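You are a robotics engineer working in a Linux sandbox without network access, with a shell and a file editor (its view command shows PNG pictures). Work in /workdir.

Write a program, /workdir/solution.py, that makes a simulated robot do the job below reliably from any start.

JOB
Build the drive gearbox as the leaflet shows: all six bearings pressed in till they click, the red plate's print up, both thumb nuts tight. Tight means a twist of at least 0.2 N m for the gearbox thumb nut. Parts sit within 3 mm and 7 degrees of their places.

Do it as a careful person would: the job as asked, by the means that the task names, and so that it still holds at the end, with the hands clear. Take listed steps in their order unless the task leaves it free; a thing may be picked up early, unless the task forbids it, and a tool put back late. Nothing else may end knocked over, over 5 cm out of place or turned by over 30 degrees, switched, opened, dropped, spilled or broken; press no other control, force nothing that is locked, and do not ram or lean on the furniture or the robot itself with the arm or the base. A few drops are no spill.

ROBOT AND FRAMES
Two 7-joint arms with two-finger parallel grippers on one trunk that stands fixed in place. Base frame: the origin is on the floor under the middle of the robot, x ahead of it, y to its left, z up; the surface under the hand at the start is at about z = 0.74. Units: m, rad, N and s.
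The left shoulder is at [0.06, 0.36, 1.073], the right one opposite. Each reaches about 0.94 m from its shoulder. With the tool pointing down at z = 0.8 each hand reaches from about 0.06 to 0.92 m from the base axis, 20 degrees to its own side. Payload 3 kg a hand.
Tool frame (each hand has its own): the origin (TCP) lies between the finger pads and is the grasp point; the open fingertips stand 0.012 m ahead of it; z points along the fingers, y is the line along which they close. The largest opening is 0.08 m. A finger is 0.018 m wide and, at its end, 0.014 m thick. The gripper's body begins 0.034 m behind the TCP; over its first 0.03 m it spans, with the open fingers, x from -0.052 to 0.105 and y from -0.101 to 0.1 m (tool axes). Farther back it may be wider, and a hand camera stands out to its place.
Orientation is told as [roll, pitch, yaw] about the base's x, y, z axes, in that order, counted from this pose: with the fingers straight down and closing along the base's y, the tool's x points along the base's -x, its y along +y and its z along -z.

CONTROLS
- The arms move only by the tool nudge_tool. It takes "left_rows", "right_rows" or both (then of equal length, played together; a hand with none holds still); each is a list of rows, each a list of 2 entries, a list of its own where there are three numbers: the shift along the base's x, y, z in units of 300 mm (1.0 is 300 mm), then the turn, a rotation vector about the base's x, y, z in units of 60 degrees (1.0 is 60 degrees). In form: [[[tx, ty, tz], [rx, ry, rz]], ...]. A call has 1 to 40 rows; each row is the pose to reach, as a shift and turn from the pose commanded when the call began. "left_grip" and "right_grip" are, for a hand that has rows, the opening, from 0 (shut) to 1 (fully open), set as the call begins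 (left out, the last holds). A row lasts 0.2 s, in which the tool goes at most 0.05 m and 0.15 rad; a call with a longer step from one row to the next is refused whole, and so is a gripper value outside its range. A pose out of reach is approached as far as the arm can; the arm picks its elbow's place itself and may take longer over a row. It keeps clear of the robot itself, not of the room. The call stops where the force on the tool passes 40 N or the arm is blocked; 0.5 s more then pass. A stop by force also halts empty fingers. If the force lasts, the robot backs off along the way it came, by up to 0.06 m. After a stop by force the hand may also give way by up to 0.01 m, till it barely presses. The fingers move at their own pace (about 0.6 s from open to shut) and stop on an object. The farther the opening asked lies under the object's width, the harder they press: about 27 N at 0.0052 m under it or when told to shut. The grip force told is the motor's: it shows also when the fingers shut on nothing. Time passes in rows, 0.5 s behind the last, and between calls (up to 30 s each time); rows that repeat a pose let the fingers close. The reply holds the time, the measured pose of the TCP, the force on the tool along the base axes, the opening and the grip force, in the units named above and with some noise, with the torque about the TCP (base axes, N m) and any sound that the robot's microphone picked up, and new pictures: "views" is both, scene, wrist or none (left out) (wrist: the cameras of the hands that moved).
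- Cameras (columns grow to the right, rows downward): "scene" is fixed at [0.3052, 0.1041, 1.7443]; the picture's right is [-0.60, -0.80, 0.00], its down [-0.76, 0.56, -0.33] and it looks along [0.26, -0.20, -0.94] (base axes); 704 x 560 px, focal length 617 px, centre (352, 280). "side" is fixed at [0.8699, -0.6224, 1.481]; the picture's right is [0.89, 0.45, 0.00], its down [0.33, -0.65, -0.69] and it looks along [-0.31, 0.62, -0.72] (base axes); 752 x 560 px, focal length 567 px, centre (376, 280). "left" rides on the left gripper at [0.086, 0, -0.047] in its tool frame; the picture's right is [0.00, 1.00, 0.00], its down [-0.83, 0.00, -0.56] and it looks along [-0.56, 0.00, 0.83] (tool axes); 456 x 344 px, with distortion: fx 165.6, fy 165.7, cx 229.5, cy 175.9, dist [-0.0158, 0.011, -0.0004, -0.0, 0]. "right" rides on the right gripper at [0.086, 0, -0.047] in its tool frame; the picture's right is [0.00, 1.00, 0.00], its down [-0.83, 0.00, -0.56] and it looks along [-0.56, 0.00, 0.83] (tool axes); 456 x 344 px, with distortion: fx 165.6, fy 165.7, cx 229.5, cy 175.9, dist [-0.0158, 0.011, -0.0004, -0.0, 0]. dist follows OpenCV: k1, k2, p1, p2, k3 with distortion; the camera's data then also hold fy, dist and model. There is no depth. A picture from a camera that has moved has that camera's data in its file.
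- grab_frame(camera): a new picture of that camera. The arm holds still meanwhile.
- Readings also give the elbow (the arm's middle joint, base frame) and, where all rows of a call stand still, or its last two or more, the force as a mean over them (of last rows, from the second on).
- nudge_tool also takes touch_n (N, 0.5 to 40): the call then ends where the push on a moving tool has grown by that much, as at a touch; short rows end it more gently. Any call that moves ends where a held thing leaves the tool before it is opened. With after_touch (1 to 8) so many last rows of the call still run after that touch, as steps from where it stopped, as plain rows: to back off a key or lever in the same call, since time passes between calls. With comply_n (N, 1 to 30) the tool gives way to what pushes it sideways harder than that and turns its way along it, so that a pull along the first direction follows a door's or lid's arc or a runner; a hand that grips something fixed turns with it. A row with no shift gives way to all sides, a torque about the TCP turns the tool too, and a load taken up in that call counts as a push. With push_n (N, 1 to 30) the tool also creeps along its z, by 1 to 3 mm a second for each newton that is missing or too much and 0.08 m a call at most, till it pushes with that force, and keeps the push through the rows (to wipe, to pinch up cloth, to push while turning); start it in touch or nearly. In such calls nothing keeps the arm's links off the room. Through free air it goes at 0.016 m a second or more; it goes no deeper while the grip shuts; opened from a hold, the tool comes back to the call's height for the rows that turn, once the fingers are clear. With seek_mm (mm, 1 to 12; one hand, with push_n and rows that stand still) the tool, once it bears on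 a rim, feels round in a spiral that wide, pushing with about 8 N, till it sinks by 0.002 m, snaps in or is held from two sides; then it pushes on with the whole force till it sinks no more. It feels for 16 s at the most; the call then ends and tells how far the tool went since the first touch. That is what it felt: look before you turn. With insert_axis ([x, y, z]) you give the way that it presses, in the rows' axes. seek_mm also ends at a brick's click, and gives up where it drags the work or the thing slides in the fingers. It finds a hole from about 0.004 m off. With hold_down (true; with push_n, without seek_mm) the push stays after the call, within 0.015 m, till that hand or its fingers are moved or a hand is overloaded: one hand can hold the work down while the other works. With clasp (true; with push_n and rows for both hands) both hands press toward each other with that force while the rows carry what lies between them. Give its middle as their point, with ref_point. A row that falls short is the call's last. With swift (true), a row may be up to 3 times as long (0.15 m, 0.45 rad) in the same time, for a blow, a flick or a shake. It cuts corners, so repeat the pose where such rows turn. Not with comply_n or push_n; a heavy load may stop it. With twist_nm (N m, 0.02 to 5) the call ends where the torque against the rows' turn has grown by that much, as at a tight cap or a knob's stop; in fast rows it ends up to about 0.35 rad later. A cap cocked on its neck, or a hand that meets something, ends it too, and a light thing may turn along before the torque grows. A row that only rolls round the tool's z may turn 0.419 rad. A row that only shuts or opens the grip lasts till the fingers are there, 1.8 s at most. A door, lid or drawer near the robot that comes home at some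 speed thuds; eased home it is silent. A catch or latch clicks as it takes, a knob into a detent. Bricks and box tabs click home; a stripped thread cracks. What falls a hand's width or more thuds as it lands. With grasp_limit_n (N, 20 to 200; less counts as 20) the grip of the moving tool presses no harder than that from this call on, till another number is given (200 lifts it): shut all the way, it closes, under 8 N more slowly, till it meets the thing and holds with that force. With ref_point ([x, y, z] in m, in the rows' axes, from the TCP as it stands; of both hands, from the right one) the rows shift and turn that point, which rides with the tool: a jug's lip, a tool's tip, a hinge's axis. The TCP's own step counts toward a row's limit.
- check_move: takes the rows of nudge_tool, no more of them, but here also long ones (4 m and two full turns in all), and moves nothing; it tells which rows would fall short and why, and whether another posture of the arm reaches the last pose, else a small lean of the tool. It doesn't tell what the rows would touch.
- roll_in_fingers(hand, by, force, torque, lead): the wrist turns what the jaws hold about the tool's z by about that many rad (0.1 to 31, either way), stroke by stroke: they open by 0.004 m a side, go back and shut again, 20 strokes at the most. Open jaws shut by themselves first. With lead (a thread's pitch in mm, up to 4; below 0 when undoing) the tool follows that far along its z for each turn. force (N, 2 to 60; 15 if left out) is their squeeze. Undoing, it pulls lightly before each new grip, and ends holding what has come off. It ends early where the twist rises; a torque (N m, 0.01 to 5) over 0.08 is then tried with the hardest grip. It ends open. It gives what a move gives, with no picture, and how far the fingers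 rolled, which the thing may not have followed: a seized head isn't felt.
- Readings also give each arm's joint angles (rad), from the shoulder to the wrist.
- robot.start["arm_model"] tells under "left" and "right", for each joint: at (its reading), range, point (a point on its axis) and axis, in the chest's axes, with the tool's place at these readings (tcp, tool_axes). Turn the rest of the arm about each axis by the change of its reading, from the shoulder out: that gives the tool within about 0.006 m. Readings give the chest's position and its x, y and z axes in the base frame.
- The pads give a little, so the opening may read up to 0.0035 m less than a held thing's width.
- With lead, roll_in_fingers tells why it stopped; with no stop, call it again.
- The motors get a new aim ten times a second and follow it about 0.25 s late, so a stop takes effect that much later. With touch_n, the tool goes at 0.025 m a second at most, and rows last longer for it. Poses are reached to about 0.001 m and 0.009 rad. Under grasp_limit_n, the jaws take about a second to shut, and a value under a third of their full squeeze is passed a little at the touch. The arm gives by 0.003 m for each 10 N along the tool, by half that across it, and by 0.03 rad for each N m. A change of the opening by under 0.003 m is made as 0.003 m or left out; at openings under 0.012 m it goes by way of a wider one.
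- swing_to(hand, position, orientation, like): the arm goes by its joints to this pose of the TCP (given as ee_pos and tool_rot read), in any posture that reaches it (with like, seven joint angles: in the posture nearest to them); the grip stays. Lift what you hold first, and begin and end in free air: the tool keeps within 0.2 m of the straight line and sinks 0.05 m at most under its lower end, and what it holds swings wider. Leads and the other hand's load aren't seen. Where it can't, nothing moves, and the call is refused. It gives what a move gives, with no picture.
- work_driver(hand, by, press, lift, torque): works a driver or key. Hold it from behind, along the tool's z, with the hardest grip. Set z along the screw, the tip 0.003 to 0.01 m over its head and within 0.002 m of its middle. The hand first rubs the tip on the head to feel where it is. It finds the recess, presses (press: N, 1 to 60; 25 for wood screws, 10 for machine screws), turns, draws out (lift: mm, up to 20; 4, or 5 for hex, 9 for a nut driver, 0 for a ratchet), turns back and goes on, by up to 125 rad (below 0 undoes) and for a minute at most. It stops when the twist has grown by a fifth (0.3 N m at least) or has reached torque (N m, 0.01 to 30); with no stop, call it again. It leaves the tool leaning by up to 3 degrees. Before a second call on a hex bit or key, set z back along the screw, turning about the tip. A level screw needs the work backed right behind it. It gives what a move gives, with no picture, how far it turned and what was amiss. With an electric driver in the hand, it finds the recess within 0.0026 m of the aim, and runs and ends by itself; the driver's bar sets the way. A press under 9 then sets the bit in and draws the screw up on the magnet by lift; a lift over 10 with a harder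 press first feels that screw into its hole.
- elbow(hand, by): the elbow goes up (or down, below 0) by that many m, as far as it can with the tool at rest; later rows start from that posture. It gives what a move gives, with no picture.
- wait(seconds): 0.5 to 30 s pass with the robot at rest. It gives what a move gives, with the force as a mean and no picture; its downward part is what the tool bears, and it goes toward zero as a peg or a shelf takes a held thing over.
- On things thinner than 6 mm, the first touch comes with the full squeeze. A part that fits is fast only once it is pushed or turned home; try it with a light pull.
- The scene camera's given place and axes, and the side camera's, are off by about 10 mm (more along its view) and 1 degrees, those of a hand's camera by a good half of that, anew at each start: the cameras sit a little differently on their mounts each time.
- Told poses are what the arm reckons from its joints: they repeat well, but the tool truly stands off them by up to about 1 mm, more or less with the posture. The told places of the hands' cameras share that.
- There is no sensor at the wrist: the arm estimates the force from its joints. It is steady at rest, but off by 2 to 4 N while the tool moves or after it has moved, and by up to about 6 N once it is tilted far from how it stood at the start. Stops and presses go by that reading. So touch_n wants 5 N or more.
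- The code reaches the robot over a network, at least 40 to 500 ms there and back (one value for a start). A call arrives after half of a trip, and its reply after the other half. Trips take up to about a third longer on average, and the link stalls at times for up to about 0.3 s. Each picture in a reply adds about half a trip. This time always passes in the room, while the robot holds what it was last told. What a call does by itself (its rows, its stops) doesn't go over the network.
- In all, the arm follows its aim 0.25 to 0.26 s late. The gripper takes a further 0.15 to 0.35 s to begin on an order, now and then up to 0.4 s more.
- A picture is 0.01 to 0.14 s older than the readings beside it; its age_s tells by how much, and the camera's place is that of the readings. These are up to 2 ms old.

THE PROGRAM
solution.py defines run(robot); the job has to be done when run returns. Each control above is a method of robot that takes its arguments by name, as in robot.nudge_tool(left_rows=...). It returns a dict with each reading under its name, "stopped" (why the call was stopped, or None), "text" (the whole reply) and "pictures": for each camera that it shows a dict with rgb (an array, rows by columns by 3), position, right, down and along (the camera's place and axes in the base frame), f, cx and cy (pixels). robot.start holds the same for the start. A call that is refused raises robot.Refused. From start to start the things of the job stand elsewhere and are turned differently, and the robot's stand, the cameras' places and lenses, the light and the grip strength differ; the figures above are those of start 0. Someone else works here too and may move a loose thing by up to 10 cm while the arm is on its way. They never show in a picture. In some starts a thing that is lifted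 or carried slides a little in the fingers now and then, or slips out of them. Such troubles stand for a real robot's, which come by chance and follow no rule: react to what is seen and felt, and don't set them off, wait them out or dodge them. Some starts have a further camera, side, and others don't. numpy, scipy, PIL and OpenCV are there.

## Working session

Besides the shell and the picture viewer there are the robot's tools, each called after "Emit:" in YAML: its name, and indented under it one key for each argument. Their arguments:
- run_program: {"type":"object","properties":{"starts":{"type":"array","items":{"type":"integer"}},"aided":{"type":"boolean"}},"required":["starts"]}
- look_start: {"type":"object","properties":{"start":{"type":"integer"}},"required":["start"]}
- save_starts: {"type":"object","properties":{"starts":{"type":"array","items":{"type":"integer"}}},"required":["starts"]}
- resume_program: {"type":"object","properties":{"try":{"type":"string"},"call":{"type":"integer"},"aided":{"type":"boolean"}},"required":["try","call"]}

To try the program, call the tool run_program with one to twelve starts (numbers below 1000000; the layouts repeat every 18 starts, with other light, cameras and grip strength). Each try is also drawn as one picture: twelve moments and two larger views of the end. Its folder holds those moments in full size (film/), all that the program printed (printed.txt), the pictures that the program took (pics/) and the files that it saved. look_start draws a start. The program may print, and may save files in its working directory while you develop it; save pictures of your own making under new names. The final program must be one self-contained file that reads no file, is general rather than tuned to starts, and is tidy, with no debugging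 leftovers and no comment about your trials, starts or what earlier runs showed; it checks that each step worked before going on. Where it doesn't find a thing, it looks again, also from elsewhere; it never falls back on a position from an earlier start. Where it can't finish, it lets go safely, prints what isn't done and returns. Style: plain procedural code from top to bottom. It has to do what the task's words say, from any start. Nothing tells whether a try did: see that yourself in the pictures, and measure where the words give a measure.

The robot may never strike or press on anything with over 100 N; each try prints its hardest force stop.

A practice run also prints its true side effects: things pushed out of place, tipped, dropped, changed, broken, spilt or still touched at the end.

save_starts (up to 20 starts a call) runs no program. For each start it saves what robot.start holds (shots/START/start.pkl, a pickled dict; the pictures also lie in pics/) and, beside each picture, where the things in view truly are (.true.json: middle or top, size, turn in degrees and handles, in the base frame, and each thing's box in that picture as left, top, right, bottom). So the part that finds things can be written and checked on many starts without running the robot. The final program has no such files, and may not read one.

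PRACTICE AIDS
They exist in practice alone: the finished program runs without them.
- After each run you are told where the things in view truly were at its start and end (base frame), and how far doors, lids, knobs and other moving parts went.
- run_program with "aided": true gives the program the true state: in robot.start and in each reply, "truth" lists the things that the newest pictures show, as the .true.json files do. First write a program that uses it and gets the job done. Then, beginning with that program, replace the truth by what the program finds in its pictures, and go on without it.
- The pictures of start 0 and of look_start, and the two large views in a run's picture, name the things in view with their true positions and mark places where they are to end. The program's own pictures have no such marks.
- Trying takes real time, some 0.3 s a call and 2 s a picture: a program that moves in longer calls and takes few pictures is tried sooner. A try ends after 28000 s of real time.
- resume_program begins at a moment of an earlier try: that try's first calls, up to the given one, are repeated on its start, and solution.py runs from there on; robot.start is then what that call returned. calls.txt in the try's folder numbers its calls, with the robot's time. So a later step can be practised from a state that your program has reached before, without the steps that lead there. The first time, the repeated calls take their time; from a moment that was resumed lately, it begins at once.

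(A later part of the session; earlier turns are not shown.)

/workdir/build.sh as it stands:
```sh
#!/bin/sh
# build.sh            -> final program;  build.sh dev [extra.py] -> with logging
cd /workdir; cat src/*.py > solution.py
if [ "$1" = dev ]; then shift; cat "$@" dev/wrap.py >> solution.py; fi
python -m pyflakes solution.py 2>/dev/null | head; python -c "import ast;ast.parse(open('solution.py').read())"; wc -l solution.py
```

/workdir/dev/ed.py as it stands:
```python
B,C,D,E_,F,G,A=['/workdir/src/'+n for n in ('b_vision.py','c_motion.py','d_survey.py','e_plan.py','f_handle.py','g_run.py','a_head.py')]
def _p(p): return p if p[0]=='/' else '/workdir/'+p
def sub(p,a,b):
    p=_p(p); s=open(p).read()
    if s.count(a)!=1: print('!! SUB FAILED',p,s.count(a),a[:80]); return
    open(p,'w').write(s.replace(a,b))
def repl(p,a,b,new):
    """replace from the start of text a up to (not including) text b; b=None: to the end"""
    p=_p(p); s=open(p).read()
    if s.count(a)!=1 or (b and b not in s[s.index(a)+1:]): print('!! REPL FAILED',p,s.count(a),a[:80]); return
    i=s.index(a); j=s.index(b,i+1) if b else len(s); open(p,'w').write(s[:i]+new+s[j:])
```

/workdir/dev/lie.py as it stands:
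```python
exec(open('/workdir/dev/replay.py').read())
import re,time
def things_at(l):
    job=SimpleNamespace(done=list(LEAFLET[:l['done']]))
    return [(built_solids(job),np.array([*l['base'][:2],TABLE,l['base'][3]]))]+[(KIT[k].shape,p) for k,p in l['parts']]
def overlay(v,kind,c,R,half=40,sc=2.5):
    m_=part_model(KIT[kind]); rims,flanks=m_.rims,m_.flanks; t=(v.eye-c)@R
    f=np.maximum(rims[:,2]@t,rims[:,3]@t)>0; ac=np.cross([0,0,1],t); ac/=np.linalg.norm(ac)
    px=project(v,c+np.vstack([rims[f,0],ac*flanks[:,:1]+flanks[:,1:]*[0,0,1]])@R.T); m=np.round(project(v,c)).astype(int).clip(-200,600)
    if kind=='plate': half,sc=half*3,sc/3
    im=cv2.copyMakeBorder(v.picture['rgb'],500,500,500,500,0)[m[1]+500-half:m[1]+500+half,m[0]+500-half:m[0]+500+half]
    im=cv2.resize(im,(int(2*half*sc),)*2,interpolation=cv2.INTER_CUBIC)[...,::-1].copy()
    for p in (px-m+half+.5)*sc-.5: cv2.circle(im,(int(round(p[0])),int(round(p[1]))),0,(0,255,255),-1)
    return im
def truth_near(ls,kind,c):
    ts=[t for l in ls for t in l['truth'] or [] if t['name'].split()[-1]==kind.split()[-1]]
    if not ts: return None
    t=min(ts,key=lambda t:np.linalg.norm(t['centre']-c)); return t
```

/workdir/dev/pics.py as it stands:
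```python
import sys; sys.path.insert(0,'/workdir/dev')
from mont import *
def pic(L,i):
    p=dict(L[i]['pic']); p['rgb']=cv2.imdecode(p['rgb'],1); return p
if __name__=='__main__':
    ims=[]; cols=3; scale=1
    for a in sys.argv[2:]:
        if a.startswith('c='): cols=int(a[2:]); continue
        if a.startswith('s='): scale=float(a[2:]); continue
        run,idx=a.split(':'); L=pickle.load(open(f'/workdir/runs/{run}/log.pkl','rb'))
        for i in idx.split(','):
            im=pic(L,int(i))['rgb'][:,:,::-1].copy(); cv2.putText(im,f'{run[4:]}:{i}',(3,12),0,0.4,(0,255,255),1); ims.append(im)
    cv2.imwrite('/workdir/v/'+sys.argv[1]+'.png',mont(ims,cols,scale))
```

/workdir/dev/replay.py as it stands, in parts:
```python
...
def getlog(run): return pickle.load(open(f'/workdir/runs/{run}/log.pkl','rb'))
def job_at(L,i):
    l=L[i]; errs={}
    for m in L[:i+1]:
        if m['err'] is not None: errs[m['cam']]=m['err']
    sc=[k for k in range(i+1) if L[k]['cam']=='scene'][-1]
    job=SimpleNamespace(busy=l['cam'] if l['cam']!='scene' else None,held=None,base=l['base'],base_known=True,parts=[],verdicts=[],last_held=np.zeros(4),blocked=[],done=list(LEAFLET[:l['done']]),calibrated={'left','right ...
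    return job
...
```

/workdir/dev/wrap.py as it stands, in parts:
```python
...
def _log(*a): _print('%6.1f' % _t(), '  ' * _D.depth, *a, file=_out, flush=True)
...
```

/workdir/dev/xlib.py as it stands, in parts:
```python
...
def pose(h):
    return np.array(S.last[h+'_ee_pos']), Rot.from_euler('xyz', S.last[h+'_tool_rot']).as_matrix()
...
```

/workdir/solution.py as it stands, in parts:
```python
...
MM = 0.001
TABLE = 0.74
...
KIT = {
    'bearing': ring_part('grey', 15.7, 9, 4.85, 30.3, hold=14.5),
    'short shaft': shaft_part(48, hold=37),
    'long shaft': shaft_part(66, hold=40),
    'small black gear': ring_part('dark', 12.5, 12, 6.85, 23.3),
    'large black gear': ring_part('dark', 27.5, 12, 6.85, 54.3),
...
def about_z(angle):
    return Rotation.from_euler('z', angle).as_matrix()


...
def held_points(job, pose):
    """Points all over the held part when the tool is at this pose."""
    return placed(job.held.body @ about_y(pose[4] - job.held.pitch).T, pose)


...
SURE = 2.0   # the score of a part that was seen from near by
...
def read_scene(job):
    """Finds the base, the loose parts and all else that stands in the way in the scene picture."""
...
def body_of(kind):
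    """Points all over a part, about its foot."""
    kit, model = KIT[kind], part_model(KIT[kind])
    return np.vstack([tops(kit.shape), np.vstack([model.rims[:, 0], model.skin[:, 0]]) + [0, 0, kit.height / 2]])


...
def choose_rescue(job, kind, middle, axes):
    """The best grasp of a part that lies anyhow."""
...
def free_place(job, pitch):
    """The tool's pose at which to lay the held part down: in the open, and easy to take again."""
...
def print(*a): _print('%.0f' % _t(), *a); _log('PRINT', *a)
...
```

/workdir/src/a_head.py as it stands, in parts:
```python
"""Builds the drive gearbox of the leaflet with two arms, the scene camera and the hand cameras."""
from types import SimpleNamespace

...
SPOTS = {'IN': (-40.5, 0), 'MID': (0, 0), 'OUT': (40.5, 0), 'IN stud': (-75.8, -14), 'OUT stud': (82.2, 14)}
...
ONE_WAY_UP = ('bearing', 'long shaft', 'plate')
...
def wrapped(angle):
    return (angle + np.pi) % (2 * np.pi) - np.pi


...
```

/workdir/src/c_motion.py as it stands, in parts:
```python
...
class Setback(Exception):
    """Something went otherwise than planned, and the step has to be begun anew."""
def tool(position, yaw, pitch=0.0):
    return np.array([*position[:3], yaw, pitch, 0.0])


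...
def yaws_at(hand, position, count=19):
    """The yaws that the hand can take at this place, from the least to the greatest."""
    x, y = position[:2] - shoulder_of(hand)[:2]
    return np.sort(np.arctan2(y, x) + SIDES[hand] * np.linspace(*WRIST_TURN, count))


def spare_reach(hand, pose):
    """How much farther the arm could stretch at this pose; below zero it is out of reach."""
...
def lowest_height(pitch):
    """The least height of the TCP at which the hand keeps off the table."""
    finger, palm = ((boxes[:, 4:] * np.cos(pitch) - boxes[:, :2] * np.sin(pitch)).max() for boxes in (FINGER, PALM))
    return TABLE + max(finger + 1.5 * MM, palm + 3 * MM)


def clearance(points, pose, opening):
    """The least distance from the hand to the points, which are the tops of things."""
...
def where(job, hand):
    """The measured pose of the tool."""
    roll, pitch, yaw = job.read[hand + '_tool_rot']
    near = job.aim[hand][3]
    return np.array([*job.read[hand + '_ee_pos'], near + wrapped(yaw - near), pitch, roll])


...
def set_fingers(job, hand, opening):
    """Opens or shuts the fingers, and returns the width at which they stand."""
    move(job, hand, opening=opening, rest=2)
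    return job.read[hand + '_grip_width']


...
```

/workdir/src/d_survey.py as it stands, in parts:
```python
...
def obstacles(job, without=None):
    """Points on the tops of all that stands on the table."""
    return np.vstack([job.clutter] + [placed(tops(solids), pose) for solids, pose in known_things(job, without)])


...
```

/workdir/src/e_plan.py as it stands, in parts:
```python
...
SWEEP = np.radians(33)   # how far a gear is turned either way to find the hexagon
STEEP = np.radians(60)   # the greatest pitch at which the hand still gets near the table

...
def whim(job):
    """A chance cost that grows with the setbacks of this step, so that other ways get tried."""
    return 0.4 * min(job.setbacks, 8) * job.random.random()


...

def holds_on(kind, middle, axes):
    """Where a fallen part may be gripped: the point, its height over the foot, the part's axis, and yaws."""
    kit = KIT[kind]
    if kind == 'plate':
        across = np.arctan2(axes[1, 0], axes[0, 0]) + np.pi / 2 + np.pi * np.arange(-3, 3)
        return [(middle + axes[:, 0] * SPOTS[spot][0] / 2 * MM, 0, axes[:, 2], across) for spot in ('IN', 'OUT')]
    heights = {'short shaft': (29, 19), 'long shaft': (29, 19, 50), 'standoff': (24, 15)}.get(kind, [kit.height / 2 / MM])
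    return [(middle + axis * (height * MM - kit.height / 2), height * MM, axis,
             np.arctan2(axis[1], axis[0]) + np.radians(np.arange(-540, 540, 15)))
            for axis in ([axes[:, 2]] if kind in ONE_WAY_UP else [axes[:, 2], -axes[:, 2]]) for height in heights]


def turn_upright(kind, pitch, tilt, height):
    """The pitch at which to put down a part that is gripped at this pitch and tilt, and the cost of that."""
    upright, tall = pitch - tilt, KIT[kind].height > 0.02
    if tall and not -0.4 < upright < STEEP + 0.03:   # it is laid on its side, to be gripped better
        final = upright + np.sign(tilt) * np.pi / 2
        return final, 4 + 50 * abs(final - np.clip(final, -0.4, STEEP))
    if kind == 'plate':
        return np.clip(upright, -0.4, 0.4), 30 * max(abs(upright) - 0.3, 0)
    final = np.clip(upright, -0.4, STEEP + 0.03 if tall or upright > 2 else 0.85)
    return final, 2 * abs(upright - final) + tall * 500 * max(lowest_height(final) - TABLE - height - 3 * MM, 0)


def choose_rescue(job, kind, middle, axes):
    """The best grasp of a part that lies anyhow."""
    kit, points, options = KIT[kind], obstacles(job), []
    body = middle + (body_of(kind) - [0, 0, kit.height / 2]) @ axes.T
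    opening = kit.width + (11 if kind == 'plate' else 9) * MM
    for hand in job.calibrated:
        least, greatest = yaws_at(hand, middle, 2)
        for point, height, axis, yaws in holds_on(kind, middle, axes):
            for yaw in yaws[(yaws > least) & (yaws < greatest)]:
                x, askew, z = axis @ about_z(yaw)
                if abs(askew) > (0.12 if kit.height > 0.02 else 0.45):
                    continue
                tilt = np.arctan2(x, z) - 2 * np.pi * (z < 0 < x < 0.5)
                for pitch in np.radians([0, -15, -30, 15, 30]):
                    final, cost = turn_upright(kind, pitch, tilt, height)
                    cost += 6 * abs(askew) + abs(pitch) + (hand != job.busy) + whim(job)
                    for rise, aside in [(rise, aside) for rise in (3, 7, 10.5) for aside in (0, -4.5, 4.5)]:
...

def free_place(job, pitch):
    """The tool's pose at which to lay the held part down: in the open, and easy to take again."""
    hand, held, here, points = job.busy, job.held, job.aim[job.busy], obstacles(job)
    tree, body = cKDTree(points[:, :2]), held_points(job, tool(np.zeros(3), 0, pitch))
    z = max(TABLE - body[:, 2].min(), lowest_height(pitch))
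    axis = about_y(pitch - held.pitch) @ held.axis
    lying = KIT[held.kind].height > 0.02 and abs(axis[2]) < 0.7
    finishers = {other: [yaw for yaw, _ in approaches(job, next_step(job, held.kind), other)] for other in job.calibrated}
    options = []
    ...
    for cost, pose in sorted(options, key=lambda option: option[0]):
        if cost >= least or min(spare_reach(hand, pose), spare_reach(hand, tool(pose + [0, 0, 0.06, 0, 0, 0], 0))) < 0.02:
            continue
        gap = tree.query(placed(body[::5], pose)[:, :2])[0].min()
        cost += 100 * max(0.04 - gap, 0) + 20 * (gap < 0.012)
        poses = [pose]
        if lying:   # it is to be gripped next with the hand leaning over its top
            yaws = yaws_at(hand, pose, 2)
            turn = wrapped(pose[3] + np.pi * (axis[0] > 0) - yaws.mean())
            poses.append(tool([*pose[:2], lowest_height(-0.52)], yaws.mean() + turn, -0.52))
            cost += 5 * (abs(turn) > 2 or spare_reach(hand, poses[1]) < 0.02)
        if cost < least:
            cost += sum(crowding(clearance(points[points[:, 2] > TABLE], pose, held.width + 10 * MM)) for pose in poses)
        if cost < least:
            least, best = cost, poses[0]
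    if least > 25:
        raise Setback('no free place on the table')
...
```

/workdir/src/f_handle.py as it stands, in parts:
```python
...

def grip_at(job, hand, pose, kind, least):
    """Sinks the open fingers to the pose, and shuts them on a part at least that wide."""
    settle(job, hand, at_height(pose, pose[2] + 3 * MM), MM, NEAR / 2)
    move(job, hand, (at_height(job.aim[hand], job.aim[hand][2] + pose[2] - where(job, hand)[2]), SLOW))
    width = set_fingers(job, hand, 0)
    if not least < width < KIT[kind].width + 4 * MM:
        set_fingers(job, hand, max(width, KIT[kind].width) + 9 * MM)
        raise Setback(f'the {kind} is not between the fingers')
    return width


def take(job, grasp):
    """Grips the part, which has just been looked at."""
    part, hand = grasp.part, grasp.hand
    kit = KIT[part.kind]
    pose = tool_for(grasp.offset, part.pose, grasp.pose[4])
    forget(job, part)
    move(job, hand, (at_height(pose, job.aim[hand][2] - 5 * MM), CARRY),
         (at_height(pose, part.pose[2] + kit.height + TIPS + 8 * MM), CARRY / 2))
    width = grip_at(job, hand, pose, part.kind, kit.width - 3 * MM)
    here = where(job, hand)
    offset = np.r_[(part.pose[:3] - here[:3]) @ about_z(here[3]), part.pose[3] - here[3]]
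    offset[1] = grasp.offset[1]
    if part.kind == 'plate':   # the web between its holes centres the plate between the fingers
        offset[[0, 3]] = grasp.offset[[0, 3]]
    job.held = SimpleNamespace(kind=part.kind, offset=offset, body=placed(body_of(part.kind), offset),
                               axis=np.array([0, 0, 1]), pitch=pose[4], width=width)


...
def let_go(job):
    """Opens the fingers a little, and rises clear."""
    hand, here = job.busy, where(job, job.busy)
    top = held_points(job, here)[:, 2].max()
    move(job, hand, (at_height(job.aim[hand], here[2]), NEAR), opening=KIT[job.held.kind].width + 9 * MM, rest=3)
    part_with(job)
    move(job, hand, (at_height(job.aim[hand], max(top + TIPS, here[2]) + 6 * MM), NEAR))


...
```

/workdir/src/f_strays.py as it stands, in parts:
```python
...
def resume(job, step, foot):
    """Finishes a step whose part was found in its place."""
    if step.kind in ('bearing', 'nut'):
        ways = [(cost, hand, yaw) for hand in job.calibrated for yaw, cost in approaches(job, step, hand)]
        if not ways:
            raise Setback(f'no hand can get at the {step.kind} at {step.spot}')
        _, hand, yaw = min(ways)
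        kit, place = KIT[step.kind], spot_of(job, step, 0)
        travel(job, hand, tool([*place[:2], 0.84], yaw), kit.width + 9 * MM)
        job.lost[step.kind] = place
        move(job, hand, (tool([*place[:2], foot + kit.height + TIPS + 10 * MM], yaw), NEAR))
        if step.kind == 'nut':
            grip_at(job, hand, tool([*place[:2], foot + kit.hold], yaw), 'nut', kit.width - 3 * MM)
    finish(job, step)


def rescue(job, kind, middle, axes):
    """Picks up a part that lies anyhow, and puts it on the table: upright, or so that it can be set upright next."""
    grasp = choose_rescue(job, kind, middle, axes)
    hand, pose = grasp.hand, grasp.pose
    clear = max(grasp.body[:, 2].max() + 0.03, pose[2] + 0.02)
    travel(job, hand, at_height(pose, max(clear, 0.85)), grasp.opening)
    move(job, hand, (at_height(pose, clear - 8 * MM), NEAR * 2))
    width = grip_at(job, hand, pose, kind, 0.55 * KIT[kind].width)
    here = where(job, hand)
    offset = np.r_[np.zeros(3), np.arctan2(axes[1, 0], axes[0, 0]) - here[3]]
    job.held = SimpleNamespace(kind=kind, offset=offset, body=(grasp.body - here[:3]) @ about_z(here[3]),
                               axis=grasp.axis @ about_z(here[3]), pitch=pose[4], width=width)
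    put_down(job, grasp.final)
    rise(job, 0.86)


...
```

```bash
cd /workdir && cat > dev/names.py <<'E'
import ast,builtins,symtable,sys
src=open('/workdir/solution.py').read(); top=symtable.symtable(src,'s','exec')
defined={s.get_name() for s in top.get_symbols() if s.is_assigned() or s.is_imported() or s.is_namespace()}|set(dir(builtins)); used=set()
def walk(t):
    for s in t.get_symbols():
        if s.is_referenced() and (s.is_global() or t is top):
            used.add(s.get_name())
            if s.get_name() not in defined: print('UNDEFINED',s.get_name(),'in',t.get_name())
        if t is not top and t.get_type()!='class' and s.is_local() and not s.is_referenced() and not s.get_name().startswith(('_','.')) and not any(s.get_name() in [q.get_name() for q in c.get_symbols()] for c in t.get_children()): print('unused local',s.get_name(),'in',t.get_name())
    for c in t.get_children(): walk(c)
walk(top); print('unused globals',[n for n in defined-used-set(dir(builtins)) if not n.startswith('_') and n!='run'])
print('long lines',[i+1 for i,l in enumerate(src.split('# ======== dev')[0].split('\n')) if len(l)>120].__len__())
E
sed -i 's|python -m pyflakes solution.py 2>/dev/null . head; python -c "import ast;ast.parse(open(.solution.py.).read())"|python dev/names.py|' build.sh; ./build.sh
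python - <<'E'
import re
s=open('/workdir/dev/replay.py').read()
s=s.replace("verdicts=[],last_held=np.zeros(4),blocked=[],","misses=[],lost={},setbacks=0,random=np.random.default_rng(0),").replace("calibrated={'left','right'}","calibrated=['left','right']")
open('/workdir/dev/replay.py','w').write(s)
E
cat > dev/t21.py <<'E'
exec(open('/workdir/dev/lie.py').read())
def ax(t,h): return Rotation.from_euler('ZY',[h,t],degrees=True).as_matrix()
for s,i,kind,c,R in ((205,49,'standoff',[755,131.7,748],ax(90,61)),(205,106,'nut',[535.6,184,752.9],ax(98,-179)),(206,32,'long shaft',[650.2,79.3,745.7],ax(90,-129)),(207,34,'long shaft',[472.2,-320.1,746.9],ax(91,-45)),(207,84,'short shaft',[377,-237,746],ax(90,-89)),(207,121,'bearing',[436.2,-283,754.4],ax(73,-96)),(208,84,'long shaft',[727.8,238.1,745.7],ax(90,157)),(204,112,'bearing',[448.6,-195.8,744.5],ax(178,10))):
    L=getlog(f'022_start{s}'); job=job_at(L,i); job.parts=[SimpleNamespace(kind=k,pose=p,score=SURE) for k,p in L[i]['parts']]
    keep=list(job.parts); base=job.base; _l=lacking
    lacking=lambda j,k:0
    t0=time.time(); read_scene(job); lacking=_l; job.base=base; c=np.array(c)*MM
    body=c+(body_of(kind)-[0,0,KIT[kind].height/2])@R.T
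    job.clutter=job.clutter[~((cKDTree(body[:,:2]).query(job.clutter[:,:2])[0]<.012)&(job.clutter[:,2]<TABLE+.015))]
    t1=time.time()
    try: g=choose_rescue(job,kind,c,R)
    except Setback as e: print(kind,e); continue
    t2=time.time(); job.busy=g.hand; job.aim[g.hand]=here=g.pose
    job.held=SimpleNamespace(kind=kind,offset=np.zeros(4),body=(g.body-here[:3])@about_z(here[3]),axis=g.axis@about_z(here[3]),pitch=here[4],width=KIT[kind].width)
    p=free_place(job,g.final); b=held_points(job,p)
    print(s,kind,g.hand,g.pose[:3]*1e3,np.degrees(g.pose[3:5]),'final %.0f c%.1f'%(np.degrees(g.final),g.cost),'| place',p[:3]*1e3,np.degrees(p[3:5]),'drop %.1f'%((b[:,2].min()-TABLE)*1e3),'%.1f %.1f %.1fs'%(t1-t0,t2-t1,time.time()-t2))
E
python dev/t21.py
```

```text
unused local x in covers
unused local y in covers
unused local step in align
unused local method in align
unused local middle in find_slab
unused local size in genexpr
unused local width in travel
unused local kinds in built_solids
unused local without in known_things
unused local xs in scan
unused local ys in scan
unused local resting in approaches
unused local pitches in choose_fetch
unused local middle in holds_on
unused local across in holds_on
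unused local heights in holds_on
unused local turn in slide_home
unused local points in tighten
unused globals []
long lines 12
1742 solution.py
205 standoff left [750.5 123.6 758.5] [ 61. -30.] final 60 c5.6 | place [600.  380.  765.5] [48. 60.] drop 1.5 3.7 6.2 0.5s
205 nut left [535.6 184.  755.9] [  1. -30.] final 49 c1.3 | place [400.  240.  756.4] [ 3.5 48.7] drop 5.6 2.7 0.1 0.4s
206 long shaft left [639.5  66.1 756.2] [-129.    0.] final 0 c4.3 | place [480.  240.  757.2] [-130.5    0. ] drop 0.0 2.7 0.2 0.5s
207 long shaft left [ 462.3 -310.2  754.1] [-225.    0.] final 1 c4.2 | place [380.    0.  754.1] [-208.8    1. ] drop 0.3 3.4 0.1 0.5s
short shaft no hand can get at the fallen short shaft
207 bearing right [ 435.7 -287.5  764.9] [ 84. -30.] final 43 c3.0 | place [520.  -80.  756.7] [54.2 43. ] drop 4.8 3.7 0.4 0.4s
208 long shaft left [731.5 236.5 756.2] [-23.   0.] final 0 c4.3 | place [740.  280.  757.2] [-75.5   0. ] drop 0.0 3.5 0.2 0.7s
204 bearing left [ 448.6 -195.8  755. ] [-170.  -15.] final 62 c4.1 | place [360.  220.  767.5] [-70.9  61.7] drop 8.8 3.8 0.1 0.5s
```

```bash
cd /workdir && sed -i '/unused local/d' dev/names.py && cat > /tmp/e3.py <<'E'
exec(open('/workdir/dev/ed.py').read())
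repl(E_,"def holds_on(","def free_place(",'''def holds_on(kind, middle, axes):
    """The ways to grip a fallen part: the point, the part's axis and its width there, and the tool's yaws."""
    kit = KIT[kind]
    if kind == 'plate':
        yaws = np.arctan2(axes[1, 0], axes[0, 0]) + np.pi * np.arange(-2.5, 3)
        return [(middle + axes[:, 0] * SPOTS[spot][0] / 2 * MM, axes[:, 2], kit.width, yaws) for spot in ('IN', 'OUT')]
    holds = []
    for axis in [axes[:, 2]] if kind in ONE_WAY_UP else [axes[:, 2], -axes[:, 2]]:
        heading, foot = np.arctan2(axis[1], axis[0]), middle - axis * kit.height / 2
        heights = {'short shaft': (29, 19), 'long shaft': (29, 19, 50), 'standoff': (24, 15)}.get(kind)
        points = [foot + axis * height * MM for height in heights] if heights else [middle]
        yaws = heading + np.radians(np.arange(-540, 540, 15))
        yaws = yaws[abs(axis[1] * np.cos(yaws) - axis[0] * np.sin(yaws)) < (0.12 if heights else 0.45)]
        holds += [(point, axis, kit.width, yaws) for point in points]
        if abs(axis[2]) < 0.3:   # a part on its side can also be moved by its two ends
            holds.append((middle, axis, kit.height, heading + np.pi * np.arange(-2.5, 3)))
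    return holds


def turn_upright(kind, pitch, axis, height):
    """The pitch at which to put a part down, and the cost of that.

    The part is gripped at this pitch and this height over its foot; its axis is given in the tool's heading.
    """
    if abs(axis[1]) > 0.8:
        return pitch, 6
    tilt = np.arctan2(axis[0], axis[2]) - 2 * np.pi * (axis[2] < 0 < axis[0] < 0.5)
    upright, tall, cost = pitch - tilt, KIT[kind].height > 0.02, 6 * abs(axis[1])
    if tall and not -0.4 < upright < STEEP:   # it is laid on its side, to be gripped better
        final = upright + np.sign(tilt) * np.pi / 2
        return final, cost + 4 + 50 * abs(final - np.clip(final, -0.53, STEEP))
    if kind == 'plate':
        return np.clip(upright, -0.4, 0.4), cost + 30 * max(abs(upright) - 0.3, 0)
    final = np.clip(upright, -0.4, STEEP if tall or upright > 2 else 0.85)
    drop = max(lowest_height(final) - TABLE - height - 3 * MM, 0)
    return final, cost + 2 * abs(upright - final) + 500 * drop * tall


def choose_rescue(job, kind, middle, axes):
    """The best grasp of a part that lies anyhow."""
    kit, points, options = KIT[kind], obstacles(job), []
    body = middle + (body_of(kind) - [0, 0, kit.height / 2]) @ axes.T
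    for hand in job.calibrated:
        least, greatest = yaws_at(hand, middle, 2)
        for point, axis, width, yaws in holds_on(kind, middle, axes):
            for yaw, pitch in product(yaws[(yaws > least) & (yaws < greatest)], np.radians([0, -15, -30, 15, 30])):
                final, cost = turn_upright(kind, pitch, axis @ about_z(yaw), (point - middle) @ axis + kit.height / 2)
                cost += abs(pitch) + (hand != job.busy) + whim(job)
                for up, aside in product((3, 7, 10.5), (0,) if kind == 'plate' else (0, -4.5, 4.5)):
                    pose = tool(point + np.array([aside * np.cos(yaw), aside * np.sin(yaw), up]) * MM, yaw, pitch)
                    options.append(SimpleNamespace(hand=hand, pose=pose, width=width, final=final, axis=axis, body=body,
                                                   cost=cost + 0.03 * up + 0.15 * abs(aside)))
    best = SimpleNamespace(cost=25)
    for grasp in sorted(options, key=lambda grasp: grasp.cost):
        pose = grasp.pose
        if grasp.cost < best.cost and pose[2] > lowest_height(pose[4]) - 1.5 * MM and spare_reach(grasp.hand, pose) > 0:
            pose[2] = max(pose[2], lowest_height(pose[4]))
            above = points[points[:, 2] > pose[2] - 0.025]
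            room = min(clearance(above, pose, grasp.width + gap) for gap in (9 * MM, 0))
            grasp.cost += (max(4 * MM - room, 0) / (2 * MM)) ** 2
            if grasp.cost < best.cost and (kind == 'plate' or clearance(body, pose, grasp.width + 0.015) > MM):
                best = grasp
    if best.cost == 25:
        raise Setback(f'no hand can get at the fallen {kind}')
    return best


''')
sub(E_,"STEEP = np.radians(60) ","STEEP = np.radians(62) ")
sub(E_,"wrapped(pose[3] + np.pi * (axis[0] > 0) - yaws.mean())","wrapped(pose[3] + np.arctan2(-axis[1], -axis[0]) - yaws.mean())")
sub(A,"from types import","from itertools import product\nfrom types import")
sub(F,'''def grip_at(job, hand, pose, kind, least):
    """Sinks the open fingers to the pose, and shuts them on a part at least that wide."""''','''def grip_at(job, hand, pose, kind, expected, slack=3 * MM):
    """Sinks the open fingers to the pose and shuts them on a part; returns its width."""''')
sub(F,'''    if not least < width < KIT[kind].width + 4 * MM:
        set_fingers(job, hand, max(width, KIT[kind].width) + 9 * MM)''','''    if abs(width - expected) > slack:
        set_fingers(job, hand, max(width, expected) + 9 * MM)''')
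sub(F,"part.kind, kit.width - 3 * MM)","part.kind, kit.width)")
sub(F,"opening=KIT[job.held.kind].width + 9 * MM, rest=3","opening=job.held.width + 9 * MM, rest=3")
S='src/f_strays.py'
sub(S,"'nut', kit.width - 3 * MM)","'nut', kit.width)")
sub(S,"grasp.opening)","grasp.width + 9 * MM)")
sub(S,"kind, 0.55 * KIT[kind].width)","kind, grasp.width, 5.5 * MM)")
E
python /tmp/e3.py; ./build.sh; python dev/t21.py
cat > dev/x4.py <<'E'

# forced drops
_XR = SimpleNamespace(rng=None, plan=None, travels=0, seen=set())
_take, _travel, _move = take, travel, move
def take(job, grasp):
    _take(job, grasp)
    if _XR.rng is None: _XR.rng = np.random.default_rng(int(abs(job.robot.start['right_ee_pos'][0]) * 1e5))
    n = len(job.done); first = n not in _XR.seen; _XR.seen.add(n); _XR.travels = 0; r = _XR.rng
    _XR.plan = (int(r.random() < _XGLIDE) + 1, r.uniform(0.15, 1)) if first and r.random() < _XP(n) else None
def travel(job, hand, goal, opening=None, margin=10 * MM):
    global move
    _XR.travels += 1
    if not (job.held and _XR.plan and _XR.plan[0] == _XR.travels): return _travel(job, hand, goal, opening, margin)
    share = _XR.plan[1]; _XR.plan = None
    def cut(job, hand, *legs, **k):
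        poses = [job.aim[hand]]
        for g, speed in legs:
            c = g - poses[-1]; poses += list(np.linspace(poses[-1], g, 2 + int(max(np.linalg.norm(c[:3]) / speed, np.linalg.norm(c[3:]) / 0.7) / 0.2))[1:])
        i = max(int(share * len(poses)) - 2, 1)
        _move(job, hand, *[(p, 9) for p in poses[1:i]], turn_rate=9)
        _move(job, hand, *[(p, 9) for p in poses[i:i + 4]], turn_rate=9, opening=job.held.width + 7 * MM, rest=1)
        _log('FORCED', job.held.kind, _XR.travels, '%.2f' % share, where(job, hand) * 1e3)
        set_fingers(job, hand, 0)
        raise Setback('forced drop')
    move = cut
    try: _travel(job, hand, goal, opening, margin)
    finally: move = _move
E
cat > /tmp/cfg.py <<'E'

_CAP = 750; _XGLIDE = 0.35
def _XP(n): return [0.3, 0.3, 0.3, 1, 1, 1][n] if n < 6 else 0.8
E
./build.sh dev /tmp/cfg.py dev/x4.py; (top -b -d 60 -n 20 | grep -E "^top|python" | cut -c1-90 > /tmp/top.txt &)
```

```text
unused globals []
long lines 9
1754 solution.py
205 standoff left [750.5 123.6 758.5] [ 61. -30.] final 60 c5.6 | place [600.  380.  765.5] [48. 60.] drop 1.5 2.9 5.8 0.5s
205 nut left [535.6 184.  756.7] [  1. -30.] final 49 c1.3 | place [400.  240.  756.4] [ 3.5 48.7] drop 5.4 3.2 0.1 0.6s
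206 long shaft left [639.5  66.1 753.9] [-129.    0.] final 0 c4.2 | place [480.  240.  754.9] [-130.5    0. ] drop 0.0 3.9 0.2 0.5s
207 long shaft left [ 462.3 -310.2  754.1] [-225.    0.] final 1 c4.2 | place [380.    0.  754.1] [-208.8    1. ] drop 0.3 3.5 0.1 0.5s
207 short shaft right [ 372.5 -237.1  756.5] [181.  15.] final 15 c9.8 | place [520.  -60.  757.2] [147.7  15. ] drop 0.0 3.1 1.2 0.5s
207 bearing right [ 435.7 -287.5  764.9] [ 84. -30.] final 43 c3.0 | place [520.  -80.  756.7] [54.2 43. ] drop 4.8 3.7 0.4 0.2s
208 long shaft left [731.5 236.5 753.9] [-23.   0.] final 0 c4.2 | place [740.  280.  754.9] [-75.5   0. ] drop 0.0 2.7 0.1 0.5s
204 bearing left [ 448.6 -195.8  755.8] [-170.  -15.] final 62 c4.1 | place [360.  220.  767.8] [-70.9  62. ] drop 9.0 3.3 0.0 0.4s
unused globals []
long lines 10
1861 solution.py
```

Emit:
run_program:
  starts: [200,203,207,210]
  aided: true

```text
start 200: the program ran to its end; ended at 750 s after 908 calls; force stops 0; side effects: none; picture: runs/023_start200/film.png
truly, at the start (base frame, m): gearbox base middle [0.652, 0.049, 0.771], turned -84.0 degrees; front plate middle [0.815, 0.023, 0.757], turned -89.0 degrees; short gear shaft middle [0.655, 0.274, 0.764], turned -49.0 degrees; short gear shaft middle [0.736, 0.021, 0.764], turned 105.0 degrees; long gear shaft middle [0.631, 0.233, 0.78], turned -75.0 degrees; small black gear middle [0.789, -0.213, 0.746], turned -123.0 degrees; large black gear middle [0.458, 0.014, 0.746], turned 143.0 degrees; small bronze gear middle [0.544, -0.238, 0.746], turned -158.0 degrees; large bronze gear middle [0.706, -0.25, 0.746], turned 99.0 degrees; white spacer middle [0.521, 0.113, 0.747], turned -109.0 degrees; white spacer middle [0.823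, -0.259, 0.747], turned 166.0 degrees; blue standoff middle [0.543, -0.081, 0.755], turned 85.0 degrees; blue standoff middle [0.584, 0.333, 0.755], turned 34.0 degrees; gearbox bearing middle [0.656, 0.365, 0.745], turned -118.0 degrees; gearbox bearing middle [0.72, 0.274, 0.745], turned -84.0 degrees; gearbox bearing middle [0.737, -0.146, 0.745], turned 168.0 degrees
truly, at the end (base frame, m): gearbox base middle [0.652, 0.049, 0.771], turned -84.0 degrees; front plate middle [0.815, 0.023, 0.757], turned -89.0 degrees; short gear shaft middle [0.655, 0.274, 0.764], turned -49.0 degrees; short gear shaft middle [0.736, 0.021, 0.764], turned 105.0 degrees; long gear shaft middle [0.631, 0.233, 0.78], turned -75.0 degrees; small black gear middle [0.789, -0.213, 0.746], turned -123.0 degrees; large black gear middle [0.458, 0.014, 0.746], turned 143.0 degrees; small bronze gear middle [0.544, -0.238, 0.746], turned -158.0 degrees; large bronze gear middle [0.706, -0.25, 0.746], turned 99.0 degrees; white spacer middle [0.521, 0.113, 0.747], turned -109.0 degrees; white spacer middle [0.823, -0.259, 0.747], turned 166.0 degrees; blue standoff middle [0.543, -0.081, 0.755], turned 85.0 degrees; blue standoff middle [0.584, 0.333, 0.755], turned 34.0 degrees; gearbox bearing middle [0.656, 0.365, 0.745], turned -118.0 degrees; gearbox bearing middle [0.72, 0.274, 0.745], turned -84.0 degrees; gearbox bearing middle [0.737, -0.146, 0.745], turned 168.0 degrees
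f _t() > _CAP: raise RuntimeError('time cap')
                    ^^^^^^^^^^^^^^^^^^^^^^^^^^^^^^
RuntimeError: time cap

start 203: the program ran to its end; ended at 750 s after 758 calls; force stops 0; side effects: none; picture: runs/023_start203/film.png
truly, at the start (base frame, m): gearbox base middle [0.59, 0.065, 0.771], turned -90.0 degrees; front plate middle [0.747, 0.047, 0.757], turned -102.0 degrees; short gear shaft middle [0.635, 0.352, 0.764], turned -127.0 degrees; short gear shaft middle [0.434, 0.277, 0.764], turned -112.0 degrees; long gear shaft middle [0.744, 0.304, 0.78], turned -86.0 degrees; small black gear middle [0.796, -0.134, 0.746], turned 1.0 degrees; large black gear middle [0.382, -0.098, 0.746], turned -75.0 degrees; small bronze gear middle [0.762, -0.2, 0.746], turned 82.0 degrees; large bronze gear middle [0.635, -0.111, 0.746], turned 114.0 degrees; white spacer middle [0.525, -0.045, 0.747], turned 81.0 degrees; white spacer middle [0.49, -0.235, 0.747], turned -82.0 degrees; blue standoff middle [0.53, 0.121, 0.755], turned -131.0 degrees; blue standoff middle [0.526, 0.196, 0.755], turned -129.0 degrees; gearbox bearing middle [0.85, 0.346, 0.745], turned 6.0 degrees; gearbox bearing middle [0.468, -0.108, 0.745], turned -22.0 degrees; gearbox bearing middle [0.599, 0.239, 0.745], turned 32.0 degrees
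truly, at the end (base frame, m): gearbox base middle [0.59, 0.065, 0.771], turned -90.0 degrees; front plate middle [0.747, 0.047, 0.757], turned -102.0 degrees; short gear shaft middle [0.635, 0.352, 0.764], turned -127.0 degrees; short gear shaft middle [0.434, 0.277, 0.764], turned -112.0 degrees; long gear shaft middle [0.744, 0.304, 0.78], turned -86.0 degrees; small black gear middle [0.796, -0.134, 0.746], turned 1.0 degrees; large black gear middle [0.382, -0.098, 0.746], turned -75.0 degrees; small bronze gear middle [0.762, -0.2, 0.746], turned 82.0 degrees; large bronze gear middle [0.635, -0.111, 0.746], turned 114.0 degrees; white spacer middle [0.525, -0.045, 0.747], turned 81.0 degrees; white spacer middle [0.49, -0.235, 0.747], turned -82.0 degrees; blue standoff middle [0.53, 0.121, 0.755], turned -131.0 degrees; blue standoff middle [0.526, 0.196, 0.755], turned -129.0 degrees; gearbox bearing middle [0.85, 0.346, 0.745], turned 6.0 degrees; gearbox bearing middle [0.468, -0.108, 0.745], turned -22.0 degrees; gearbox bearing middle [0.599, 0.239, 0.745], turned 32.0 degrees
f _t() > _CAP: raise RuntimeError('time cap')
                    ^^^^^^^^^^^^^^^^^^^^^^^^^^^^^^
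RuntimeError: time cap

start 207: the program ran to its end; ended at 750 s after 843 calls; force stops 0; side effects: none; picture: runs/023_start207/film.png
truly, at the start (base frame, m): gearbox base middle [0.483, -0.242, 0.771], turned -3.0 degrees; front plate middle [0.764, -0.013, 0.757], turned -81.0 degrees; short gear shaft middle [0.57, 0.059, 0.764], turned -121.0 degrees; short gear shaft middle [0.628, 0.092, 0.764], turned -13.0 degrees; long gear shaft middle [0.65, 0.232, 0.78], turned -86.0 degrees; small black gear middle [0.54, 0.015, 0.746], turned -3.0 degrees; large black gear middle [0.389, -0.092, 0.746], turned -85.0 degrees; small bronze gear middle [0.446, 0.065, 0.746], turned -143.0 degrees; large bronze gear middle [0.709, -0.237, 0.746], turned 168.0 degrees; white spacer middle [0.528, -0.07, 0.747], turned -42.0 degrees; white spacer middle [0.614, -0.249, 0.747], turned 8.0 degrees; blue standoff middle [0.745, 0.145, 0.755], turned -92.0 degrees; blue standoff middle [0.597, -0.176, 0.755], turned -98.0 degrees; gearbox bearing middle [0.561, 0.156, 0.745], turned -103.0 degrees; gearbox bearing middle [0.614, 0.011, 0.745], turned -82.0 degrees; gearbox bearing middle [0.593, -0.071, 0.745], turned -164.0 degrees
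truly, at the end (base frame, m): gearbox base middle [0.483, -0.242, 0.771], turned -3.0 degrees; front plate middle [0.764, -0.013, 0.757], turned -81.0 degrees; short gear shaft middle [0.57, 0.059, 0.764], turned -121.0 degrees; short gear shaft middle [0.628, 0.092, 0.764], turned -13.0 degrees; long gear shaft middle [0.65, 0.232, 0.78], turned -86.0 degrees; small black gear middle [0.54, 0.015, 0.746], turned -3.0 degrees; large black gear middle [0.389, -0.092, 0.746], turned -85.0 degrees; small bronze gear middle [0.446, 0.065, 0.746], turned -143.0 degrees; large bronze gear middle [0.709, -0.237, 0.746], turned 168.0 degrees; white spacer middle [0.528, -0.07, 0.747], turned -42.0 degrees; white spacer middle [0.614, -0.249, 0.747], turned 8.0 degrees; blue standoff middle [0.745, 0.145, 0.755], turned -92.0 degrees; blue standoff middle [0.597, -0.176, 0.755], turned -98.0 degrees; gearbox bearing middle [0.561, 0.156, 0.745], turned -103.0 degrees; gearbox bearing middle [0.614, 0.011, 0.745], turned -82.0 degrees; gearbox bearing middle [0.538, -0.11, 0.745], turned -174.0 degrees
f _t() > _CAP: raise RuntimeError('time cap')
                    ^^^^^^^^^^^^^^^^^^^^^^^^^^^^^^
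RuntimeError: time cap

start 210: the program ran to its end; ended at 750 s after 774 calls; force stops 0; side effects: none; picture: runs/023_start210/film.png
truly, at the start (base frame, m): gearbox base middle [0.55, 0.052, 0.771], turned 88.0 degrees; front plate middle [0.816, -0.055, 0.757], turned -87.0 degrees; short gear shaft middle [0.758, 0.096, 0.764], turned 112.0 degrees; short gear shaft middle [0.517, 0.205, 0.764], turned 135.0 degrees; long gear shaft middle [0.753, 0.187, 0.78], turned -91.0 degrees; small black gear middle [0.722, -0.135, 0.746], turned -54.0 degrees; large black gear middle [0.875, -0.328, 0.746], turned -169.0 degrees; small bronze gear middle [0.667, -0.051, 0.746], turned -87.0 degrees; large bronze gear middle [0.655, -0.231, 0.746], turned 167.0 degrees; white spacer middle [0.416, -0.126, 0.747], turned 75.0 degrees; white spacer middle [0.741, -0.013, 0.747], turned 103.0 degrees; blue standoff middle [0.741, 0.05, 0.755], turned 63.0 degrees; blue standoff middle [0.718, -0.074, 0.755], turned -161.0 degrees; gearbox bearing middle [0.717, 0.26, 0.745], turned -115.0 degrees; gearbox bearing middle [0.594, 0.186, 0.745], turned -97.0 degrees; gearbox bearing middle [0.497, 0.276, 0.745], turned 149.0 degrees
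truly, at the end (base frame, m): gearbox base middle [0.55, 0.052, 0.771], turned 88.0 degrees; front plate middle [0.816, -0.055, 0.757], turned -87.0 degrees; short gear shaft middle [0.758, 0.096, 0.764], turned 112.0 degrees; short gear shaft middle [0.479, 0.11, 0.764], turned 146.0 degrees; long gear shaft middle [0.753, 0.187, 0.78], turned -91.0 degrees; small black gear middle [0.722, -0.135, 0.746], turned -54.0 degrees; large black gear middle [0.875, -0.328, 0.746], turned -169.0 degrees; small bronze gear middle [0.667, -0.051, 0.746], turned -87.0 degrees; large bronze gear middle [0.655, -0.231, 0.746], turned 167.0 degrees; white spacer middle [0.416, -0.126, 0.747], turned 75.0 degrees; white spacer middle [0.741, -0.013, 0.747], turned 103.0 degrees; blue standoff middle [0.741, 0.05, 0.755], turned 63.0 degrees; blue standoff middle [0.718, -0.074, 0.755], turned -161.0 degrees; gearbox bearing middle [0.551, 0.09, 0.752], turned -121.0 degrees; gearbox bearing middle [0.594, 0.186, 0.745], turned -97.0 degrees; gearbox bearing middle [0.549, 0.009, 0.752], turned 98.0 degrees
f _t() > _CAP: raise RuntimeError('time cap')
                    ^^^^^^^^^^^^^^^^^^^^^^^^^^^^^^
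RuntimeError: time cap
```

```bash
cd /workdir; for s in 200 203 207 210; do echo "== $s"; grep -h -E "PRINT|DONE|FORCED|LIE" runs/023_start$s/out.txt | cut -c1-150 | head -14; done; head -30 /tmp/top.txt
```

```text
== 200
  99.2    FORCED bearing 1 0.35 [ 569.3  112.6  772.5 -309.    -3.     2. ]
 100.8    FORCED bearing 1 0.35 [ 569.2  112.4  772.4 -309.    -2.     2. ]
 102.3    FORCED bearing 1 0.35 [ 569.2  112.4  772.4 -309.    -2.     2. ]
 103.9    FORCED bearing 1 0.35 [ 569.2  112.4  772.4 -309.    -2.     2. ]
 105.4    FORCED bearing 1 0.35 [ 569.2  112.4  772.4 -309.    -2.     2. ]
 107.0    FORCED bearing 1 0.35 [ 569.2  112.4  772.4 -309.    -2.     2. ]
 108.5    FORCED bearing 1 0.35 [ 569.2  112.4  772.4 -309.    -2.     2. ]
 110.0    FORCED bearing 1 0.35 [ 569.2  112.4  772.4 -309.    -2.     2. ]
 111.6    FORCED bearing 1 0.35 [ 569.2  112.4  772.4 -309.    -2.     2. ]
 113.1    FORCED bearing 1 0.35 [ 569.2  112.4  772.4 -309.    -2.     2. ]
 114.7    FORCED bearing 1 0.35 [ 569.2  112.3  772.4 -309.    -2.     2. ]
 116.2    FORCED bearing 1 0.35 [ 569.2  112.4  772.4 -309.    -2.     2. ]
 117.8    FORCED bearing 1 0.35 [ 569.2  112.4  772.4 -309.    -2.     2. ]
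 119.3    FORCED bearing 1 0.35 [ 569.2  112.4  772.4 -309.    -2.     2. ]
== 203
 119.7      FORCED bearing 2 0.17 [ 590.   109.6  780.  -787.    -5.     0. ]
 121.5      FORCED bearing 2 0.17 [ 590.1  109.6  780.  -787.    -5.     0. ]
 123.3      FORCED bearing 2 0.17 [ 590.1  109.6  780.  -787.    -5.     0. ]
 125.2      FORCED bearing 2 0.17 [ 590.1  109.6  780.  -787.    -5.     0. ]
 127.0      FORCED bearing 2 0.17 [ 590.1  109.5  780.  -787.    -5.     0. ]
 128.9      FORCED bearing 2 0.17 [ 590.1  109.6  780.  -787.    -5.     0. ]
 130.7      FORCED bearing 2 0.17 [ 590.1  109.6  780.  -787.    -5.     0. ]
 132.5      FORCED bearing 2 0.17 [ 590.1  109.6  780.  -787.    -5.     0. ]
 134.3      FORCED bearing 2 0.17 [ 590.1  109.6  780.  -787.    -5.     0. ]
 136.2      FORCED bearing 2 0.17 [ 590.1  109.6  780.  -787.    -5.     0. ]
 138.0      FORCED bearing 2 0.17 [ 590.1  109.5  780.  -787.    -5.     0. ]
 139.8      FORCED bearing 2 0.17 [ 590.1  109.5  780.  -787.    -5.     0. ]
 141.6      FORCED bearing 2 0.17 [ 590.1  109.6  780.  -787.    -5.     0. ]
 143.4      FORCED bearing 2 0.17 [ 590.1  109.6  780.  -787.    -5.     0. ]
== 207
 129.3    DONE 1 bearing@IN []
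 141.8    FORCED bearing 1 0.70 [  490.8  -152.5   780.5 -3396.2     3.      0. ]
 143.4    FORCED bearing 1 0.70 [  491.   -152.3   780.3 -3395.2     3.      0. ]
 145.1    FORCED bearing 1 0.70 [  491.   -152.3   780.3 -3395.2     3.      0. ]
 146.7    FORCED bearing 1 0.70 [  491.   -152.3   780.3 -3395.2     3.      0. ]
 148.3    FORCED bearing 1 0.70 [  491.   -152.3   780.3 -3395.2     3.      0. ]
 150.1    FORCED bearing 1 0.70 [  491.   -152.3   780.3 -3395.2     3.      0. ]
 151.7    FORCED bearing 1 0.70 [  491.   -152.3   780.3 -3395.2     3.      0. ]
 153.3    FORCED bearing 1 0.70 [  491.   -152.3   780.3 -3395.2     3.      0. ]
 155.0    FORCED bearing 1 0.70 [  491.   -152.3   780.3 -3395.2     3.      0. ]
 156.6    FORCED bearing 1 0.70 [  491.   -152.3   780.3 -3395.2     3.      0. ]
 158.2    FORCED bearing 1 0.70 [  491.   -152.3   780.3 -3395.2     3.      0. ]
 159.8    FORCED bearing 1 0.70 [  491.   -152.3   780.3 -3395.2     3.      0. ]
 161.6    FORCED bearing 1 0.70 [  491.   -152.3   780.3 -3395.2     3.      0. ]
== 210
 129.0    DONE 1 bearing@IN [('gearbox bearing', [0.548, 0.009, 0.752], [0.748, 0.757], 98.0, 0)]
 165.8    DONE 2 bearing@MID []
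 202.6    DONE 3 bearing@OUT [('gearbox bearing', [0.551, 0.09, 0.752], [0.748, 0.757], -121.0, 0)]
 214.8    FORCED short shaft 1 0.65 [  479.8    30.1   796.8 -1606.      5.      3. ]
 216.5    FORCED short shaft 1 0.65 [  479.7    30.3   796.7 -1606.      5.      3. ]
 218.2    FORCED short shaft 1 0.65 [  479.7    30.3   796.6 -1606.      5.      3. ]
 219.9    FORCED short shaft 1 0.65 [  479.7    30.3   796.6 -1606.      5.      3. ]
 221.5    FORCED short shaft 1 0.65 [  479.7    30.3   796.7 -1606.      5.      3. ]
 223.2    FORCED short shaft 1 0.65 [  479.7    30.3   796.7 -1606.      5.      3. ]
 224.9    FORCED short shaft 1 0.65 [  479.7    30.3   796.7 -1606.      5.      3. ]
 226.6    FORCED short shaft 1 0.65 [  479.7    30.3   796.7 -1606.      5.      3. ]
 228.2    FORCED short shaft 1 0.65 [  479.7    30.3   796.6 -1606.      5.      3. ]
 229.9    FORCED short shaft 1 0.65 [  479.7    30.3   796.7 -1606.      5.      3. ]
 231.7    FORCED short shaft 1 0.65 [  479.7    30.3   796.7 -1606.      5.      3. ]
top - 18:10:08 up  9:42,  0 users,  load average: 0.72, 0.34, 0.30
  440 root      20   0   27376  21788   5648 S   0.0   0.5   5:25.49 python3.13
top - 18:11:08 up  9:43,  0 users,  load average: 0.32, 0.29, 0.28
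 7270 agent     20   0  397576 104356  51900 S   1.2   2.6   0:00.70 python3.13
  440 root      20   0   27376  21788   5648 S   1.1   0.5   5:26.14 python3.13
 7278 agent     20   0  397572 104316  51880 S   1.0   2.6   0:00.58 python3.13
 7290 agent     20   0  397568 104324  51896 S   0.9   2.6   0:00.55 python3.13
 7294 agent     20   0  397572 104240  51812 S   0.9   2.6   0:00.55 python3.13
 7291 agent     20   0   20244  16336   8752 S   0.1   0.4   0:00.07 python3.13
 7267 agent     20   0   18552  14676   8760 S   0.1   0.4   0:00.06 python3.13
 7275 agent     20   0   20204  16316   8772 S   0.1   0.4   0:00.06 python3.13
 7287 agent     20   0   20276  16396   8784 S   0.1   0.4   0:00.06 python3.13
top - 18:12:08 up  9:44,  0 users,  load average: 0.79, 0.48, 0.35
 7270 agent     20   0  540424 151308  61476 S  16.5   3.7   0:10.61 python3.13
 7290 agent     20   0  543256 154316  61644 S  16.5   3.8   0:10.45 python3.13
 7278 agent     20   0  543936 154996  61644 S  15.6   3.8   0:09.93 python3.13
 7294 agent     20   0  544464 155496  61652 R  15.5   3.8   0:09.87 python3.13
  440 root      20   0   27376  21788   5648 S   1.1   0.5   5:26.79 python3.13
 7275 agent     20   0   19408  15724   8772 S   0.3   0.4   0:00.27 python3.13
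 7287 agent     20   0   19628  15948   8784 S   0.3   0.4   0:00.27 python3.13
 7291 agent     20   0   19648  15928   8752 S   0.3   0.4   0:00.28 python3.13
 7267 agent     20   0   19640  15944   8760 S   0.3   0.4   0:00.26 python3.13
top - 18:13:08 up  9:45,  0 users,  load average: 1.50, 0.69, 0.43
 7270 agent     20   0  537556 147820  61568 S  19.4   3.6   0:22.27 python3.13
 7294 agent     20   0  534416 144756  61804 S  19.0   3.5   0:21.28 python3.13
 7278 agent     20   0  535904 146364  61760 S  18.8   3.6   0:21.24 python3.13
 7290 agent     20   0  537440 147896  61756 S  18.2   3.6   0:21.41 python3.13
  440 root      20   0   27376  21788   5648 S   1.1   0.5   5:27.44 python3.13
 7291 agent     20   0   19648  15932   8752 S   0.4   0.4   0:00.51 python3.13
 7267 agent     20   0   19640  15948   8760 S   0.3   0.4   0:00.47 python3.13
```

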